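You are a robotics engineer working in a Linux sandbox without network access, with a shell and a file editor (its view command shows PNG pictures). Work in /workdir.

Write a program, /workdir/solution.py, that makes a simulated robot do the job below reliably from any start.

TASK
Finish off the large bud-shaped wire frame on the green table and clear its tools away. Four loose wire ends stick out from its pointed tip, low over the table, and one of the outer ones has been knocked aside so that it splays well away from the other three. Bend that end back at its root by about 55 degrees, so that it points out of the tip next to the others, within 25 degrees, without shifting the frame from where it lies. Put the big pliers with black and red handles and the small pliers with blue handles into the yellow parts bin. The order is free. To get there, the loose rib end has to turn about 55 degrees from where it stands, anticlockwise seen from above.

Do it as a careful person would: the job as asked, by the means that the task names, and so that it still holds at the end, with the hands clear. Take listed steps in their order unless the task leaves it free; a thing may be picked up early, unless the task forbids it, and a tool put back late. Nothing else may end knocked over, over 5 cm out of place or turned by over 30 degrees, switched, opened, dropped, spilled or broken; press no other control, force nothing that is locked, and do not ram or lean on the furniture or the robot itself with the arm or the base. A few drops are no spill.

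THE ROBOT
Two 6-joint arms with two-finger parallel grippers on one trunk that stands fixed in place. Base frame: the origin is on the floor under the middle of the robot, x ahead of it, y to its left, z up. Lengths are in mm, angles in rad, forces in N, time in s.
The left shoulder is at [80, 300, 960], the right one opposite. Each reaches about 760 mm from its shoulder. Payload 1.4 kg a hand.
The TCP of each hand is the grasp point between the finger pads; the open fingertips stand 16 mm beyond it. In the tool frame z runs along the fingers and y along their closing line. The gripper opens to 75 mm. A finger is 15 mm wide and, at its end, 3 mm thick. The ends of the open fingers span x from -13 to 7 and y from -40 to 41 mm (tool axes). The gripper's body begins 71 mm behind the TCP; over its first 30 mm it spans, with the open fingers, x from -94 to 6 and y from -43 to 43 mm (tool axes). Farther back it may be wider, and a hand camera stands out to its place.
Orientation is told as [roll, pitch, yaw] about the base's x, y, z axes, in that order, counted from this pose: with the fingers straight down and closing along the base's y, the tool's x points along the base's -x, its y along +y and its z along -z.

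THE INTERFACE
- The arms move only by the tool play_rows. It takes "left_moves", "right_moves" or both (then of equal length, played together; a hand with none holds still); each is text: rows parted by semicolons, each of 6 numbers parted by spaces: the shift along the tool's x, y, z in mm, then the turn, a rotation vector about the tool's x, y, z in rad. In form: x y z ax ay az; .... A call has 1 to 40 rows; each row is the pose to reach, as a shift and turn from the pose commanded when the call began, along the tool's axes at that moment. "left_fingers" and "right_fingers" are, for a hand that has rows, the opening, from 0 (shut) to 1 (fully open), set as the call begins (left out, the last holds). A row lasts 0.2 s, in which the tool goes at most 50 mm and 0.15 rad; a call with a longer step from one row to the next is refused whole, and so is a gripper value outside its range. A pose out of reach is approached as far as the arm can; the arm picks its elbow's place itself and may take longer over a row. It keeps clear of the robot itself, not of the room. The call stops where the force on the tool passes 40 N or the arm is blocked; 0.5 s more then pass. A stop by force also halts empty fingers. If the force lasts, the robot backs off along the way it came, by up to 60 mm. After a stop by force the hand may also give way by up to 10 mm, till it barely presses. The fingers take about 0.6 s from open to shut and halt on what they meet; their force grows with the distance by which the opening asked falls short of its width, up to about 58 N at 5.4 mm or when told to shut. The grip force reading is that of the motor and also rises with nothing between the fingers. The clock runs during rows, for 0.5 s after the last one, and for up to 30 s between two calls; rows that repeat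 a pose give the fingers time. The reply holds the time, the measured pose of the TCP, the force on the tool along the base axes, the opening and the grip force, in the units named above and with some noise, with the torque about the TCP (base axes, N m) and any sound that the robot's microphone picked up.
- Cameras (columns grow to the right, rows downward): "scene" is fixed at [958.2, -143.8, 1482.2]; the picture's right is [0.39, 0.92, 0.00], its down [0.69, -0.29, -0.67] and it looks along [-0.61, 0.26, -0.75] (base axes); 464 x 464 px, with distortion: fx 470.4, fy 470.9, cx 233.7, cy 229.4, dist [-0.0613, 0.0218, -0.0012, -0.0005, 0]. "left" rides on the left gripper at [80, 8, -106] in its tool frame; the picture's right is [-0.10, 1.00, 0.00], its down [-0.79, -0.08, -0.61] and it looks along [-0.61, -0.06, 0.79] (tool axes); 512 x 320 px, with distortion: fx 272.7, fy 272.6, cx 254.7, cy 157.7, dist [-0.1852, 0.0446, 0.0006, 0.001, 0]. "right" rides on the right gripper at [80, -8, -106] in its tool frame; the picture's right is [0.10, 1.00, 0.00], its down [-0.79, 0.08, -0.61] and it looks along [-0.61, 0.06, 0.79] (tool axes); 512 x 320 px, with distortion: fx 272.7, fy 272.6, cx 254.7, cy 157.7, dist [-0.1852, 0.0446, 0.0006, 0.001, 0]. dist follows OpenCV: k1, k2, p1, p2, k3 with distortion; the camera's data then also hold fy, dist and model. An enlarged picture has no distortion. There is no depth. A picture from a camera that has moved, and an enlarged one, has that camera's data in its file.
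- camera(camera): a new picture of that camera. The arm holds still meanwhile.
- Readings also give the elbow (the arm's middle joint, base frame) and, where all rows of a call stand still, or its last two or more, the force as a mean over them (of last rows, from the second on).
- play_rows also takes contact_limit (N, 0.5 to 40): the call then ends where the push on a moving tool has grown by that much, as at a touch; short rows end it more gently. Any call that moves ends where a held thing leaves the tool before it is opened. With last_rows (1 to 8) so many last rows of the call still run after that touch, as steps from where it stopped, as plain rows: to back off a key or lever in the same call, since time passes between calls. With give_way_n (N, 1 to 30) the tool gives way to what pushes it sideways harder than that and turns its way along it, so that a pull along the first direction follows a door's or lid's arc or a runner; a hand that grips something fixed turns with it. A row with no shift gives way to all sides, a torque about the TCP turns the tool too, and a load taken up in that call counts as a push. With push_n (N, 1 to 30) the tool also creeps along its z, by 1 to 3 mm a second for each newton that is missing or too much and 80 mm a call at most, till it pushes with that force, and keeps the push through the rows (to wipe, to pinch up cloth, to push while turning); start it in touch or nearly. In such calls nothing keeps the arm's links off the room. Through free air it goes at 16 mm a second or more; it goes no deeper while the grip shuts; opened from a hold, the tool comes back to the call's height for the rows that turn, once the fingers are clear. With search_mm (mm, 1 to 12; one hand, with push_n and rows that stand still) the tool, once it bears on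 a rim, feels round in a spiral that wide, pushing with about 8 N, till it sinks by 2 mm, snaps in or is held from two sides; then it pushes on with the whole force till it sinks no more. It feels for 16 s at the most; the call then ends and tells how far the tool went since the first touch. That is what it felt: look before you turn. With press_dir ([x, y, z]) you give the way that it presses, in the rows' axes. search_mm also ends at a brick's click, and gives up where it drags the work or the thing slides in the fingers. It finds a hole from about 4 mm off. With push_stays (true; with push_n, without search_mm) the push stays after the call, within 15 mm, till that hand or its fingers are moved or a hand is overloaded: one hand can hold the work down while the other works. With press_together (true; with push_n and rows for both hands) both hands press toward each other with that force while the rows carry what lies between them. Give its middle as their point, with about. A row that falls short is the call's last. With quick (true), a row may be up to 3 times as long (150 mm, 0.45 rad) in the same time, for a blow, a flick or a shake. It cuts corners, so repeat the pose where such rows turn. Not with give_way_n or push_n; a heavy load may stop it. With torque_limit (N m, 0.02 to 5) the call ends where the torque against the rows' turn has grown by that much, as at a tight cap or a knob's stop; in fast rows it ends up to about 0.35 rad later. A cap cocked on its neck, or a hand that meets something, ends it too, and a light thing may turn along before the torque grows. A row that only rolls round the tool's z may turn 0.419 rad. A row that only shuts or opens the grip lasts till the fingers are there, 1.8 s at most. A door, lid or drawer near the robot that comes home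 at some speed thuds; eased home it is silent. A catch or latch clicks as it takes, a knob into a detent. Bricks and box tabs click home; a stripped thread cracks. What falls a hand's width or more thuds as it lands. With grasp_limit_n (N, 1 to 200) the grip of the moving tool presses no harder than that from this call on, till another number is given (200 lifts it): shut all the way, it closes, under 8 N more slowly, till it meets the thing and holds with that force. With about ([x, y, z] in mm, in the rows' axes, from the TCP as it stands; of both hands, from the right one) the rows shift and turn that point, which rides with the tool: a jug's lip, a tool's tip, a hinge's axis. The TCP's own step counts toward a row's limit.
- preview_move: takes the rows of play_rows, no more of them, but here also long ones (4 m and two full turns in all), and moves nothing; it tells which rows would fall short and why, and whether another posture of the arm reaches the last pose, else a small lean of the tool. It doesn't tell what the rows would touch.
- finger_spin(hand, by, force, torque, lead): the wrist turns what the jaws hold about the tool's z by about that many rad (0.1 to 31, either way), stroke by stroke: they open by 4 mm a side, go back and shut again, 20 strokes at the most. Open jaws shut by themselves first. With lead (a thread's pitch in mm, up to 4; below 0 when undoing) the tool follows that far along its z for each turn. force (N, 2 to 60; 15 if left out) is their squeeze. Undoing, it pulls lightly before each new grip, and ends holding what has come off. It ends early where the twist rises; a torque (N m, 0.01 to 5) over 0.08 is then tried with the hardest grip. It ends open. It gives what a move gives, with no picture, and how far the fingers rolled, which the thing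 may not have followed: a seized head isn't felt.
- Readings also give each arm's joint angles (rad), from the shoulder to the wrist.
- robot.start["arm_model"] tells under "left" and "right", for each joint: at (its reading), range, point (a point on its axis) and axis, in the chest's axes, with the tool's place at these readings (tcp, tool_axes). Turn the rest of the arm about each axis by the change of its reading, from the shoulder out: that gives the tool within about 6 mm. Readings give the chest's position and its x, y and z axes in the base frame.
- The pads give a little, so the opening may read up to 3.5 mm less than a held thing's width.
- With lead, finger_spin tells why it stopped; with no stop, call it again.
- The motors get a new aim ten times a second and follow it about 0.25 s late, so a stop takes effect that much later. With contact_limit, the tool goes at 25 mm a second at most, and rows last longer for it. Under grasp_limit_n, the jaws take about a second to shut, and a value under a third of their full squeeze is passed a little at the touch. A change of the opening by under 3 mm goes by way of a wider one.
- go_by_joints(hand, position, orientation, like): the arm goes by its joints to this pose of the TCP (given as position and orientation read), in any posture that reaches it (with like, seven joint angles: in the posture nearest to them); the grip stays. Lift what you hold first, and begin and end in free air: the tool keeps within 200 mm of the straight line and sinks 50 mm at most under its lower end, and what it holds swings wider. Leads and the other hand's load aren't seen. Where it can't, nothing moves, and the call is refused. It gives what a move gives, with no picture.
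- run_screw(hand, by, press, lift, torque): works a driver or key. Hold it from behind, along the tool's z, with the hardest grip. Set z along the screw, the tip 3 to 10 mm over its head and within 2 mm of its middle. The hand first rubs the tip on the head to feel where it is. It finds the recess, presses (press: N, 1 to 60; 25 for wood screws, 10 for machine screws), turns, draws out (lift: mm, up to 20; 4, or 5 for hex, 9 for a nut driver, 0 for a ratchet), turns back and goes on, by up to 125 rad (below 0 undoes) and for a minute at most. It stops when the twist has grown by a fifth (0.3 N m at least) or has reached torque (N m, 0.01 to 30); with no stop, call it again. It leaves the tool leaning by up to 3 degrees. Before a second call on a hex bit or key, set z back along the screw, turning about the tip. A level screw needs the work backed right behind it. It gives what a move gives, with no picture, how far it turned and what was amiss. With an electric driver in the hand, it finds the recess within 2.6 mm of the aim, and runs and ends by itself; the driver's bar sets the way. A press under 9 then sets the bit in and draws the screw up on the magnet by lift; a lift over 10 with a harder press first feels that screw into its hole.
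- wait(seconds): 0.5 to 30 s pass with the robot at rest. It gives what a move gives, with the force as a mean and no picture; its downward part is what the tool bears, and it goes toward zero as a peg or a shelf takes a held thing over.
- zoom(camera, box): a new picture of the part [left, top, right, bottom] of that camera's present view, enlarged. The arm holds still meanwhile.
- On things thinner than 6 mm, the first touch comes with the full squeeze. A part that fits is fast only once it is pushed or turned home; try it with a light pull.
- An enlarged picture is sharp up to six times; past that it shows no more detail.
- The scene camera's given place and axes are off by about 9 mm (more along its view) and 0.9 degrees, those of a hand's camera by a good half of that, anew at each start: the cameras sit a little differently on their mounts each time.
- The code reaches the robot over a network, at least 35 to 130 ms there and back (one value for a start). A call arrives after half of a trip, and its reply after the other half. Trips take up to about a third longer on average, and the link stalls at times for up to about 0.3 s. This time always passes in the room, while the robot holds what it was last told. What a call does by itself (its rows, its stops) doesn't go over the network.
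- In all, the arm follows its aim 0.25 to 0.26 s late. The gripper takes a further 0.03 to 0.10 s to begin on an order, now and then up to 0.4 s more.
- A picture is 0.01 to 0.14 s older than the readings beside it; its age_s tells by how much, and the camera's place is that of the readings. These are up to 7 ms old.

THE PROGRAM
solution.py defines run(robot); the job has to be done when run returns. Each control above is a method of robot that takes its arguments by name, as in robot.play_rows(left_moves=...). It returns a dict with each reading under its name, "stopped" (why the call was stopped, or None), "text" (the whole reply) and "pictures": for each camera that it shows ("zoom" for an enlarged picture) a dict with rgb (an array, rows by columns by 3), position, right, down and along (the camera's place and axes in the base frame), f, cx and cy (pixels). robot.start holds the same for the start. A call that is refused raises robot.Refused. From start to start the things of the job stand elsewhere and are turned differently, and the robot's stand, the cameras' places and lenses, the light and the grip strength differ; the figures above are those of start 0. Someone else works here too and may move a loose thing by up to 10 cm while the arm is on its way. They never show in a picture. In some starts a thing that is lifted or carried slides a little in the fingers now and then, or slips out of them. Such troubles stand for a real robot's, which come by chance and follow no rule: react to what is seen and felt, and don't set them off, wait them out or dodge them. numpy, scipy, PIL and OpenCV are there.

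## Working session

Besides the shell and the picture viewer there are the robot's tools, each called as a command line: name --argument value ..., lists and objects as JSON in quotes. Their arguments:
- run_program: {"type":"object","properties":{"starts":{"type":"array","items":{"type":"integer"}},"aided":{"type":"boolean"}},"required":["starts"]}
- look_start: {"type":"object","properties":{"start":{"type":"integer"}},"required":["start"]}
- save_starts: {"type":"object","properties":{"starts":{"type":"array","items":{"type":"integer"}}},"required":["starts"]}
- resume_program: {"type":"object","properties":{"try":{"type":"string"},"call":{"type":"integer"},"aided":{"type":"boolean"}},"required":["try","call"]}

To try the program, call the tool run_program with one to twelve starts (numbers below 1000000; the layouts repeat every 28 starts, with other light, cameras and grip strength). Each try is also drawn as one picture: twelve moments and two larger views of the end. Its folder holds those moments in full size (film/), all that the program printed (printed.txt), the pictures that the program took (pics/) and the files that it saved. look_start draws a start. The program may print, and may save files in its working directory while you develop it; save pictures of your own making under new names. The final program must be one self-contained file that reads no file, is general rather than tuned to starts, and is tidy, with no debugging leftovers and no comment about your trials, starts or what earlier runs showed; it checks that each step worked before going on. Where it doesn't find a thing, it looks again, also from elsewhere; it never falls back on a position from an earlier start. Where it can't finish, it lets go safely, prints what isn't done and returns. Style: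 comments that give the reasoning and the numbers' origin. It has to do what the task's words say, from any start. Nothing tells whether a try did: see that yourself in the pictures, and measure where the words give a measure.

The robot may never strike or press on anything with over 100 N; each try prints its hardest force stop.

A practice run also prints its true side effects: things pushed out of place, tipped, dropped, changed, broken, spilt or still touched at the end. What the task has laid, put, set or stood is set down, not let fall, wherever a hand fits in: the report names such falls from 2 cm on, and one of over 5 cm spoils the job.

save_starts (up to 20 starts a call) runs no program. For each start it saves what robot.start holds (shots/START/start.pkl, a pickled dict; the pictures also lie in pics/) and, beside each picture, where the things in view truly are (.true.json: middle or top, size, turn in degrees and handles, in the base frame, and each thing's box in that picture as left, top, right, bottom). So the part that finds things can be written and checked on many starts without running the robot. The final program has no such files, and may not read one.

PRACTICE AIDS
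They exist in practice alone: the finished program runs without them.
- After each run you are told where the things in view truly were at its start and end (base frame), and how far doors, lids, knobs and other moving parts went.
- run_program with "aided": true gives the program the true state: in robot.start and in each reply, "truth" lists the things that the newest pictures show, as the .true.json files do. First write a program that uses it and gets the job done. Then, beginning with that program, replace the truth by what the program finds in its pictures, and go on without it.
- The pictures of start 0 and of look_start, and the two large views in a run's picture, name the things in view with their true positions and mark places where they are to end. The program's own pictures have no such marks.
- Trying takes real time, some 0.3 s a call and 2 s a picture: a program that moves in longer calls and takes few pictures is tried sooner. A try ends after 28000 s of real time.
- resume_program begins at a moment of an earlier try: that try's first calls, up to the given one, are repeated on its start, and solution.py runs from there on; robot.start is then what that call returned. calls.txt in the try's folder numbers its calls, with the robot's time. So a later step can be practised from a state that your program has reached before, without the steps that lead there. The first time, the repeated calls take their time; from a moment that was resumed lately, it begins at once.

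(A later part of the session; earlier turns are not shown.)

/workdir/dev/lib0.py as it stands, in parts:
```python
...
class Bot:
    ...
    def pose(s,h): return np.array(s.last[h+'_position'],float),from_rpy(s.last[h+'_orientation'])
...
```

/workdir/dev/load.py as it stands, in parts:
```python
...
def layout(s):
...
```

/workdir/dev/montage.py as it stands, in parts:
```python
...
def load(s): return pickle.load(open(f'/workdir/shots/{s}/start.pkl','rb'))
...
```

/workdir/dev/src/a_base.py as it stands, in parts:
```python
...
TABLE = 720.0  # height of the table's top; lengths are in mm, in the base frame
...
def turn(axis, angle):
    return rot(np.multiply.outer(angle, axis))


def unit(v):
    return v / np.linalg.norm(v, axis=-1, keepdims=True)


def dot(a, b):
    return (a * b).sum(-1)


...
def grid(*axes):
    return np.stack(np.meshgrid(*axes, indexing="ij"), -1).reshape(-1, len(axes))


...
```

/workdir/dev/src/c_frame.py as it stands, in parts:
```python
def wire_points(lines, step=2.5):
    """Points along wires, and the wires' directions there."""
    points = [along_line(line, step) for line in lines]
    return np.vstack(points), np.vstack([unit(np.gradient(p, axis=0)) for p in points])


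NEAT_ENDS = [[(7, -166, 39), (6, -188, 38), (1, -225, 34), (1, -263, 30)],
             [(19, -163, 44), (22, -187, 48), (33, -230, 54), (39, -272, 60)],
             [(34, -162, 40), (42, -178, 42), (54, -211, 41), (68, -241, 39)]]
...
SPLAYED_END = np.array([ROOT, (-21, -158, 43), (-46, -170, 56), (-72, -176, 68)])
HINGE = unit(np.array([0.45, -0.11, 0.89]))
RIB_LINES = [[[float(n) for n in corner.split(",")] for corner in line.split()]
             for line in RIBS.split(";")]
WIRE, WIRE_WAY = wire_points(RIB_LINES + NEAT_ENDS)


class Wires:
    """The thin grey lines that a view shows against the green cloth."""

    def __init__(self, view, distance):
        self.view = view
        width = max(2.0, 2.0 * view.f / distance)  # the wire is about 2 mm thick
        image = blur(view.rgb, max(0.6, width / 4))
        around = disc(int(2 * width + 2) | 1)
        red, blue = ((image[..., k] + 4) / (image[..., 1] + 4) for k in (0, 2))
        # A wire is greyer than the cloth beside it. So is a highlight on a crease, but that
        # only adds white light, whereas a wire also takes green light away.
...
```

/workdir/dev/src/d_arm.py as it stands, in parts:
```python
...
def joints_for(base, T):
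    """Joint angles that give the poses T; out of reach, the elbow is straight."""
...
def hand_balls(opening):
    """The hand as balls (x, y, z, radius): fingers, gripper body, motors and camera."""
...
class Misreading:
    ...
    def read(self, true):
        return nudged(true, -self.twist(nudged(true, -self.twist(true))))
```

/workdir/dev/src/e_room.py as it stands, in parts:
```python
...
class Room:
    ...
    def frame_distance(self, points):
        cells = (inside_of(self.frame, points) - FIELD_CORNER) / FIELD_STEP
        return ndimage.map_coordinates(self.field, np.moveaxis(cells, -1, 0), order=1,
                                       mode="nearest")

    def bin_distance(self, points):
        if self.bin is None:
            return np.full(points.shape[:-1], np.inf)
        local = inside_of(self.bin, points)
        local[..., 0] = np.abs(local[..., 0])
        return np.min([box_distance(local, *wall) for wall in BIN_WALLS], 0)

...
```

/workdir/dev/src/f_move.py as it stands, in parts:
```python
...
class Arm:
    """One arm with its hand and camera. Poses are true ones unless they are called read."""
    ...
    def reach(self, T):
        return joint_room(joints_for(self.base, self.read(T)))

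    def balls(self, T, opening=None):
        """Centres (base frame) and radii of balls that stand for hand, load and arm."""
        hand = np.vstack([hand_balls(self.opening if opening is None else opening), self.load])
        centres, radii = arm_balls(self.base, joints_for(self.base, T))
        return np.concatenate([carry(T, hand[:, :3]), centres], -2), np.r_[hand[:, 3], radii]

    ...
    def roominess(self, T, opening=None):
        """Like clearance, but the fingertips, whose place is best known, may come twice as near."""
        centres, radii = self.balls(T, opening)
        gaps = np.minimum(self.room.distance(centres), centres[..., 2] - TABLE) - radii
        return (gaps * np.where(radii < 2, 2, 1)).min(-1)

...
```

run_program --starts '[13,4]' --aided true

```text
start 13: the program ran to its end; ended at 51 s after 44 calls; force stops 0; side effects: none; picture: runs/012_start13/film.png
truly, at the start (base frame, mm): combination pliers middle [277.0, 156.0, 728.0], turned -100.0 degrees; small blue pliers middle [329.0, 348.0, 727.0], turned -150.0 degrees; pliers handle middle [350.0, 331.0, 726.0], turned to 6.0 degrees (shut 0.0, open 32.0); thick wooden mandrel middle [382.0, 480.0, 780.0], turned -180.0 degrees; parts bin middle [292.0, -140.0, 782.0], turned -180.0 degrees; pliers handle middle [305.0, 165.0, 728.0], turned to 1.0 degrees (shut 0.0, open 32.0); upright wire end tip middle [533.0, 513.0, 879.0], turned to -0.0 degrees (shut 0.0, open 178.0); upright wire end middle middle [532.0, 515.0, 851.0], turned to -0.0 degrees (shut 0.0, open 178.0); upright wire end middle [532.0, 516.0, 828.0], turned to -0.0 degrees (shut 0.0, open 178.0); large wire frame middle [578.0, 84.0, 870.0], turned -180.0 degrees; loose rib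 end middle middle [544.0, -80.0, 770.0], turned to -0.0 degrees (shut 0.0, open 178.0); short hooked wire end middle middle [654.0, 90.0, 988.0], turned to 0.0 degrees (shut 0.0, open 178.0); small started wire frame middle [512.0, 600.0, 770.0], turned 180.0 degrees; short hooked wire end tip middle [665.0, 89.0, 997.0], turned to -0.0 degrees (shut 0.0, open 178.0); long hooked wire end middle middle [739.0, 117.0, 955.0], turned to 0.0 degrees (shut 0.0, open 178.0); long hooked wire end tip middle [739.0, 115.0, 963.0], turned to 0.0 degrees (shut 0.0, open 178.0)
truly, at the end (base frame, mm): loose rib end middle [574.0, -80.0, 757.0], turned to 9.3 degrees (shut 0.0, open 178.0); combination pliers middle [277.0, 156.0, 728.0], turned -100.0 degrees; small blue pliers middle [329.0, 348.0, 727.0], turned -150.0 degrees; loose rib end tip middle [590.0, -161.0, 752.0], turned to -0.0 degrees (shut 0.0, open 178.0); loose rib end tip middle [553.0, -129.0, 761.0], turned to -4.1 degrees (shut 0.0, open 178.0); loose rib end tip middle [624.0, -167.0, 777.0], turned to -0.0 degrees (shut 0.0, open 178.0); loose rib end middle middle [565.0, -101.0, 760.0], turned to -3.5 degrees (shut 0.0, open 178.0); loose rib end middle [591.0, -94.0, 759.0], turned to -0.0 degrees (shut 0.0, open 178.0); loose rib end middle [606.0, -91.0, 766.0], turned to -0.0 degrees (shut 0.0, open 178.0); loose rib end tip middle [649.0, -140.0, 760.0], turned to -0.0 degrees (shut 0.0, open 178.0); loose rib end middle middle [634.0, -109.0, 761.0], turned to 0.0 degrees (shut 0.0, open 178.0); loose rib end middle [623.0, -85.0, 761.0], turned to -0.0 degrees (shut 0.0, open 178.0); pliers handle middle [350.0, 331.0, 726.0], turned to 6.0 degrees (shut 0.0, open 32.0); thick wooden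 mandrel middle [382.0, 480.0, 780.0], turned -180.0 degrees; pliers handle middle [305.0, 165.0, 728.0], turned to 1.0 degrees (shut 0.0, open 32.0); upright wire end tip middle [533.0, 513.0, 879.0], turned to -0.0 degrees (shut 0.0, open 178.0)
truly, parts that move: pliers handle turns from 0 (shut) to 32 (open) degrees: 6 at the start, 6 to 6 on the way, 6 at the end; pliers handle turns from 0 (shut) to 32 (open) degrees: 1 at the start, 1 to 1 on the way, 1 at the end; upright wire end tip turns from 0 (shut) to 178 (open) degrees: -0 at the start, -0 to -0 on the way, -0 at the end; upright wire end middle turns from 0 (shut) to 178 (open) degrees: -0 at the start, -0 to -0 on the way, -0 at the end; upright wire end turns from 0 (shut) to 178 (open) degrees: -0 at the start, -0 to -0 on the way, -0 at the end; loose rib end middle turns from 0 (shut) to 178 (open) degrees: -0 at the start, -0.9 to -0 on the way, -0.9 at the end; short hooked wire end middle turns from 0 (shut) to 178 (open) degrees: 0 at the start, 0 to 0 on the way, 0 at the end; short hooked wire end tip turns from 0 (shut) to 178 (open) degrees: -0 at the start, -0 to -0 on the way, -0 at the end
scene share 0.34
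frame off [ 5.3 -4.2] 0.5109322974271668
reg r 0.44 [-1.6 -3.8  1.1  5.  -4.2 -6.5]
reg r 0.49 [-0.2 -0.1 -0.1  0.4  1.8 -1.6]
[19, 26, 27, 26, 26, 30, 28, 28, 28, 25] [[50.0, 55.0, 0.0], [60.0, 45.0, 0.0], [75.0, 40.0, 0.0], [90.0, 40.0, 0.0]]
reg r 0.46 [-0.5 -0.  -0.2 -0.9  2.7  2.1]
fingers [(np.float32(0.039373547), array([ 0.3, -0.7, -2.9])), (np.float32(0.159977), array([-10.1,   5.6,  13.9])), (np.float32(0.1220126), array([ 1.4, -0.8, -2.5]))]
reg r 0.42 [-0.9  0.  -0.6  0.8  2.2  1.3]
5.6 {'end': (54.5, [572.0, -71.0, 756.0]), 'end middle': (-0.5, [557.0, -74.0, 763.0]), 'F': ([578.0, 84.0, 870.0], 180.0, 0)}
6 None [ 0.4 -4.3 -1.5] {'end': (54.3, [572.0, -71.0, 756.0]), 'end middle': (-0.6, [557.0, -74.0, 763.0]), 'F': ([578.0, 84.0, 870.0], -180.0, 0)}
13 None [ 0.6 -4.8 -4.3] {'end': (51.0, [572.0, -71.0, 756.0]), 'end tip': (-0.5, [533.0, -89.0, 775.0]), 'end middle': (-0.9, [557.0, -75.0, 763.0]), 'F': ([578.0, 84.0, 870.0], -180.0, 0)}
19 None [-0.6 -1.  -4. ] {'end': (42.6, [573.0, -71.0, 756.0]), 'end tip': (-0.9, [535.0, -95.0, 773.0]), 'end middle': (-1.2, [558.0, -78.0, 762.0]), 'F': ([578.0, 84.0, 870.0], -180.0, 0)}
25 None [-0.8  1.  -1.6] {'end': (34.1, [573.0, -71.0, 756.0]), 'end tip': (-1.3, [539.0, -101.0, 770.0]), 'end middle': (-1.5, [559.0, -80.0, 762.0])}
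32 None [0.2 1.2 0.6] {'end': (27.5, [573.0, -71.0, 756.0]), 'end tip': (-1.9, [542.0, -105.0, 768.0]), 'end middle': (-1.9, [560.0, -82.0, 761.0])}
38 None [1.6 0.6 0.7] {'end': (22.4, [573.0, -71.0, 756.0]), 'end tip': (-2.5, [544.0, -108.0, 766.0]), 'end middle': (-2.3, [561.0, -83.0, 760.0])}
44 None [1.  1.4 2.2] {'end': (16.2, [574.0, -71.0, 756.0]), 'end tip': (-3.1, [549.0, -111.0, 764.0]), 'end middle': (-2.7, [563.0, -84.0, 760.0])}
51 None [1.9 0.2 1.1] {'end': (13.5, [575.0, -72.0, 756.0]), 'end tip': (-3.6, [553.0, -113.0, 763.0]), 'end middle': (-2.9, [565.0, -85.0, 759.0])}
57 None [0.1 1.2 1.8] {'end': (9.7, [578.0, -72.0, 756.0]), 'end tip': (-4.0, [559.0, -115.0, 761.0]), 'end middle': (-3.5, [570.0, -87.0, 759.0])}
{'end': (9.3, [578.0, -72.0, 756.0]), 'end tip': (-4.1, [559.0, -115.0, 761.0]), 'end middle': (-3.5, [570.0, -87.0, 759.0])}

start 4: the program ran to its end; ended at 73 s after 53 calls; force stops 0; side effects: none; picture: runs/012_start4/film.png
truly, at the start (base frame, mm): combination pliers middle [318.0, 185.0, 728.0], turned -86.0 degrees; scrap tray top [370.0, -88.0, 724.0], turned -180.0 degrees; small blue pliers middle [319.0, 415.0, 727.0], turned 83.0 degrees; pliers handle middle [343.0, 201.0, 728.0], turned to 1.0 degrees (shut 0.0, open 32.0); pliers handle middle [293.0, 408.0, 726.0], turned to 6.0 degrees (shut 0.0, open 32.0); parts bin middle [370.0, -88.0, 782.0], turned -180.0 degrees; thick wooden mandrel middle [460.0, 532.0, 780.0], turned -180.0 degrees; large wire frame middle [656.0, 136.0, 870.0], turned -180.0 degrees; upright wire end tip middle [611.0, 565.0, 879.0], turned to -0.0 degrees (shut 0.0, open 178.0); upright wire end middle middle [610.0, 567.0, 851.0], turned to -0.0 degrees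 (shut 0.0, open 178.0); loose rib end tip middle [597.0, -37.0, 782.0], turned to -0.0 degrees (shut 0.0, open 178.0); small started wire frame middle [590.0, 652.0, 770.0], turned 180.0 degrees; red lamp cord middle [98.0, -549.0, 1093.0]; long hooked wire end middle middle [817.0, 169.0, 955.0], turned to 0.0 degrees (shut 0.0, open 178.0); long hooked wire end tip middle [817.0, 167.0, 963.0], turned to 0.0 degrees (shut 0.0, open 178.0)
truly, at the end (base frame, mm): loose rib end middle [642.0, -20.0, 760.0], turned to 55.0 degrees (shut 0.0, open 178.0); combination pliers middle [318.0, 185.0, 728.0], turned -86.0 degrees; small blue pliers middle [319.0, 415.0, 727.0], turned 83.0 degrees; loose rib end tip middle [657.0, -108.0, 752.0], turned to -0.0 degrees (shut 0.0, open 178.0); loose rib end middle middle [659.0, -71.0, 756.0], turned to -0.0 degrees (shut 0.0, open 178.0); loose rib end tip middle [692.0, -115.0, 777.0], turned to -0.0 degrees (shut 0.0, open 178.0); loose rib end tip middle [595.0, -37.0, 779.0], turned to -0.0 degrees (shut 0.0, open 178.0); loose rib end middle middle [684.0, -73.0, 771.0], turned to -0.0 degrees (shut 0.0, open 178.0); loose rib end middle middle [622.0, -28.0, 769.0], turned to -3.9 degrees (shut 0.0, open 178.0); loose rib end middle [662.0, -41.0, 759.0], turned to -0.0 degrees (shut 0.0, open 178.0); loose rib end middle [676.0, -39.0, 766.0], turned to -0.0 degrees (shut 0.0, open 178.0); loose rib end tip middle [717.0, -90.0, 760.0], turned to -0.0 degrees (shut 0.0, open 178.0); loose rib end middle middle [704.0, -58.0, 761.0], turned to 0.0 degrees (shut 0.0, open 178.0); loose rib end middle [694.0, -34.0, 761.0], turned to -0.0 degrees (shut 0.0, open 178.0); pliers handle middle [343.0, 201.0, 728.0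], turned to 1.0 degrees (shut 0.0, open 32.0); pliers handle middle [293.0, 408.0, 726.0], turned to 6.0 degrees (shut 0.0, open 32.0)
truly, parts that move: pliers handle turns from 0 (shut) to 32 (open) degrees: 1 at the start, 1 to 1 on the way, 1 at the end; pliers handle turns from 0 (shut) to 32 (open) degrees: 6 at the start, 6 to 6 on the way, 6 at the end; upright wire end tip turns from 0 (shut) to 178 (open) degrees: -0 at the start, -0 to -0 on the way, -0 at the end; upright wire end middle turns from 0 (shut) to 178 (open) degrees: -0 at the start, -0 to -0 on the way, -0 at the end; loose rib end tip turns from 0 (shut) to 178 (open) degrees: -0 at the start, -0 to -0 on the way, -0 at the end; long hooked wire end middle turns from 0 (shut) to 178 (open) degrees: 0 at the start, 0 to 0 on the way, 0 at the end; long hooked wire end tip turns from 0 (shut) to 178 (open) degrees: 0 at the start, 0 to 0 on the way, 0 at the end; straight wire end middle turns from 0 (shut) to 178 (open) degrees: -0 at the start, -0 to -0 on the way, -0 at the end
scene share 0.36
frame off [ 3.1 -5. ] 0.24630449958575612
reg r 0.48 [-2.3 -0.7  1.3 13.2 -5.8 -8.8]
reg r 0.52 [-0.  -0.   0.1  2.5  2.7  1.7]
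[21, 24, 26, 27, 27, 30, 36, 31, 29, 24] [[45.0, 60.0, 0.0], [55.0, 45.0, 0.0], [75.0, 35.0, 0.0], [105.0, 35.0, 0.0]]
reg r 0.43 [-0.   0.3  0.2 -2.1  0.9  0.8]
fingers [(np.float32(0.17670192), array([ 3.7,  3.4, -8.2])), (np.float32(0.10932505), array([ 2.3,  3.3, -8.7])), (np.float32(0.12631506), array([ 3.4,  3. , -4.9]))]
reg r 0.42 [-0.1 -0.  -0.1  1.7 -0.7  0.5]
5.7 {'end': (55.0, [650.0, -19.0, 756.0]), 'end middle': (-3.9, [635.0, -22.0, 763.0]), 'F': ([656.0, 136.0, 870.0], 180.0, 0)}
6 None [-0.4  0.6 -5.6] {'end': (55.0, [650.0, -19.0, 756.0]), 'end middle': (-3.9, [635.0, -22.0, 763.0]), 'F': ([656.0, 136.0, 870.0], 180.0, 0)}
13 None [-1.5 -1.7 -2.1] {'end': (55.0, [650.0, -19.0, 756.0]), 'end middle': (-3.9, [635.0, -22.0, 763.0]), 'F': ([656.0, 136.0, 870.0], 180.0, 0)}
19 None [2.1 0.7 1.3] {'end': (55.0, [650.0, -19.0, 756.0]), 'end middle': (-3.9, [635.0, -22.0, 763.0]), 'F': ([656.0, 136.0, 870.0], 180.0, 0)}
25 None [-0.6 -0.4  0.6] {'end': (55.0, [650.0, -19.0, 756.0]), 'end middle': (-3.9, [635.0, -22.0, 763.0]), 'F': ([656.0, 136.0, 870.0], 180.0, 0)}
32 None [ 0.3 -0.7  0.1] {'end': (55.0, [650.0, -19.0, 756.0]), 'end middle': (-3.9, [635.0, -22.0, 763.0])}
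38 None [-1.4  1.4  0.1] {'end': (55.0, [650.0, -19.0, 756.0]), 'end middle': (-3.9, [635.0, -22.0, 763.0])}
44 None [2.7 0.  2.8] {'end': (55.0, [650.0, -19.0, 756.0]), 'end middle': (-3.9, [635.0, -22.0, 763.0])}
51 None [ -5.1  -0.2 -12.7] {'end': (55.0, [650.0, -19.0, 756.0]), 'end middle': (-3.9, [635.0, -22.0, 763.0])}
57 None [1.9 0.2 6.1] {'end': (55.0, [650.0, -19.0, 756.0]), 'end middle': (-3.9, [635.0, -22.0, 763.0])}
{'end': (55.0, [650.0, -19.0, 756.0]), 'end middle': (-3.9, [635.0, -22.0, 763.0])}
```

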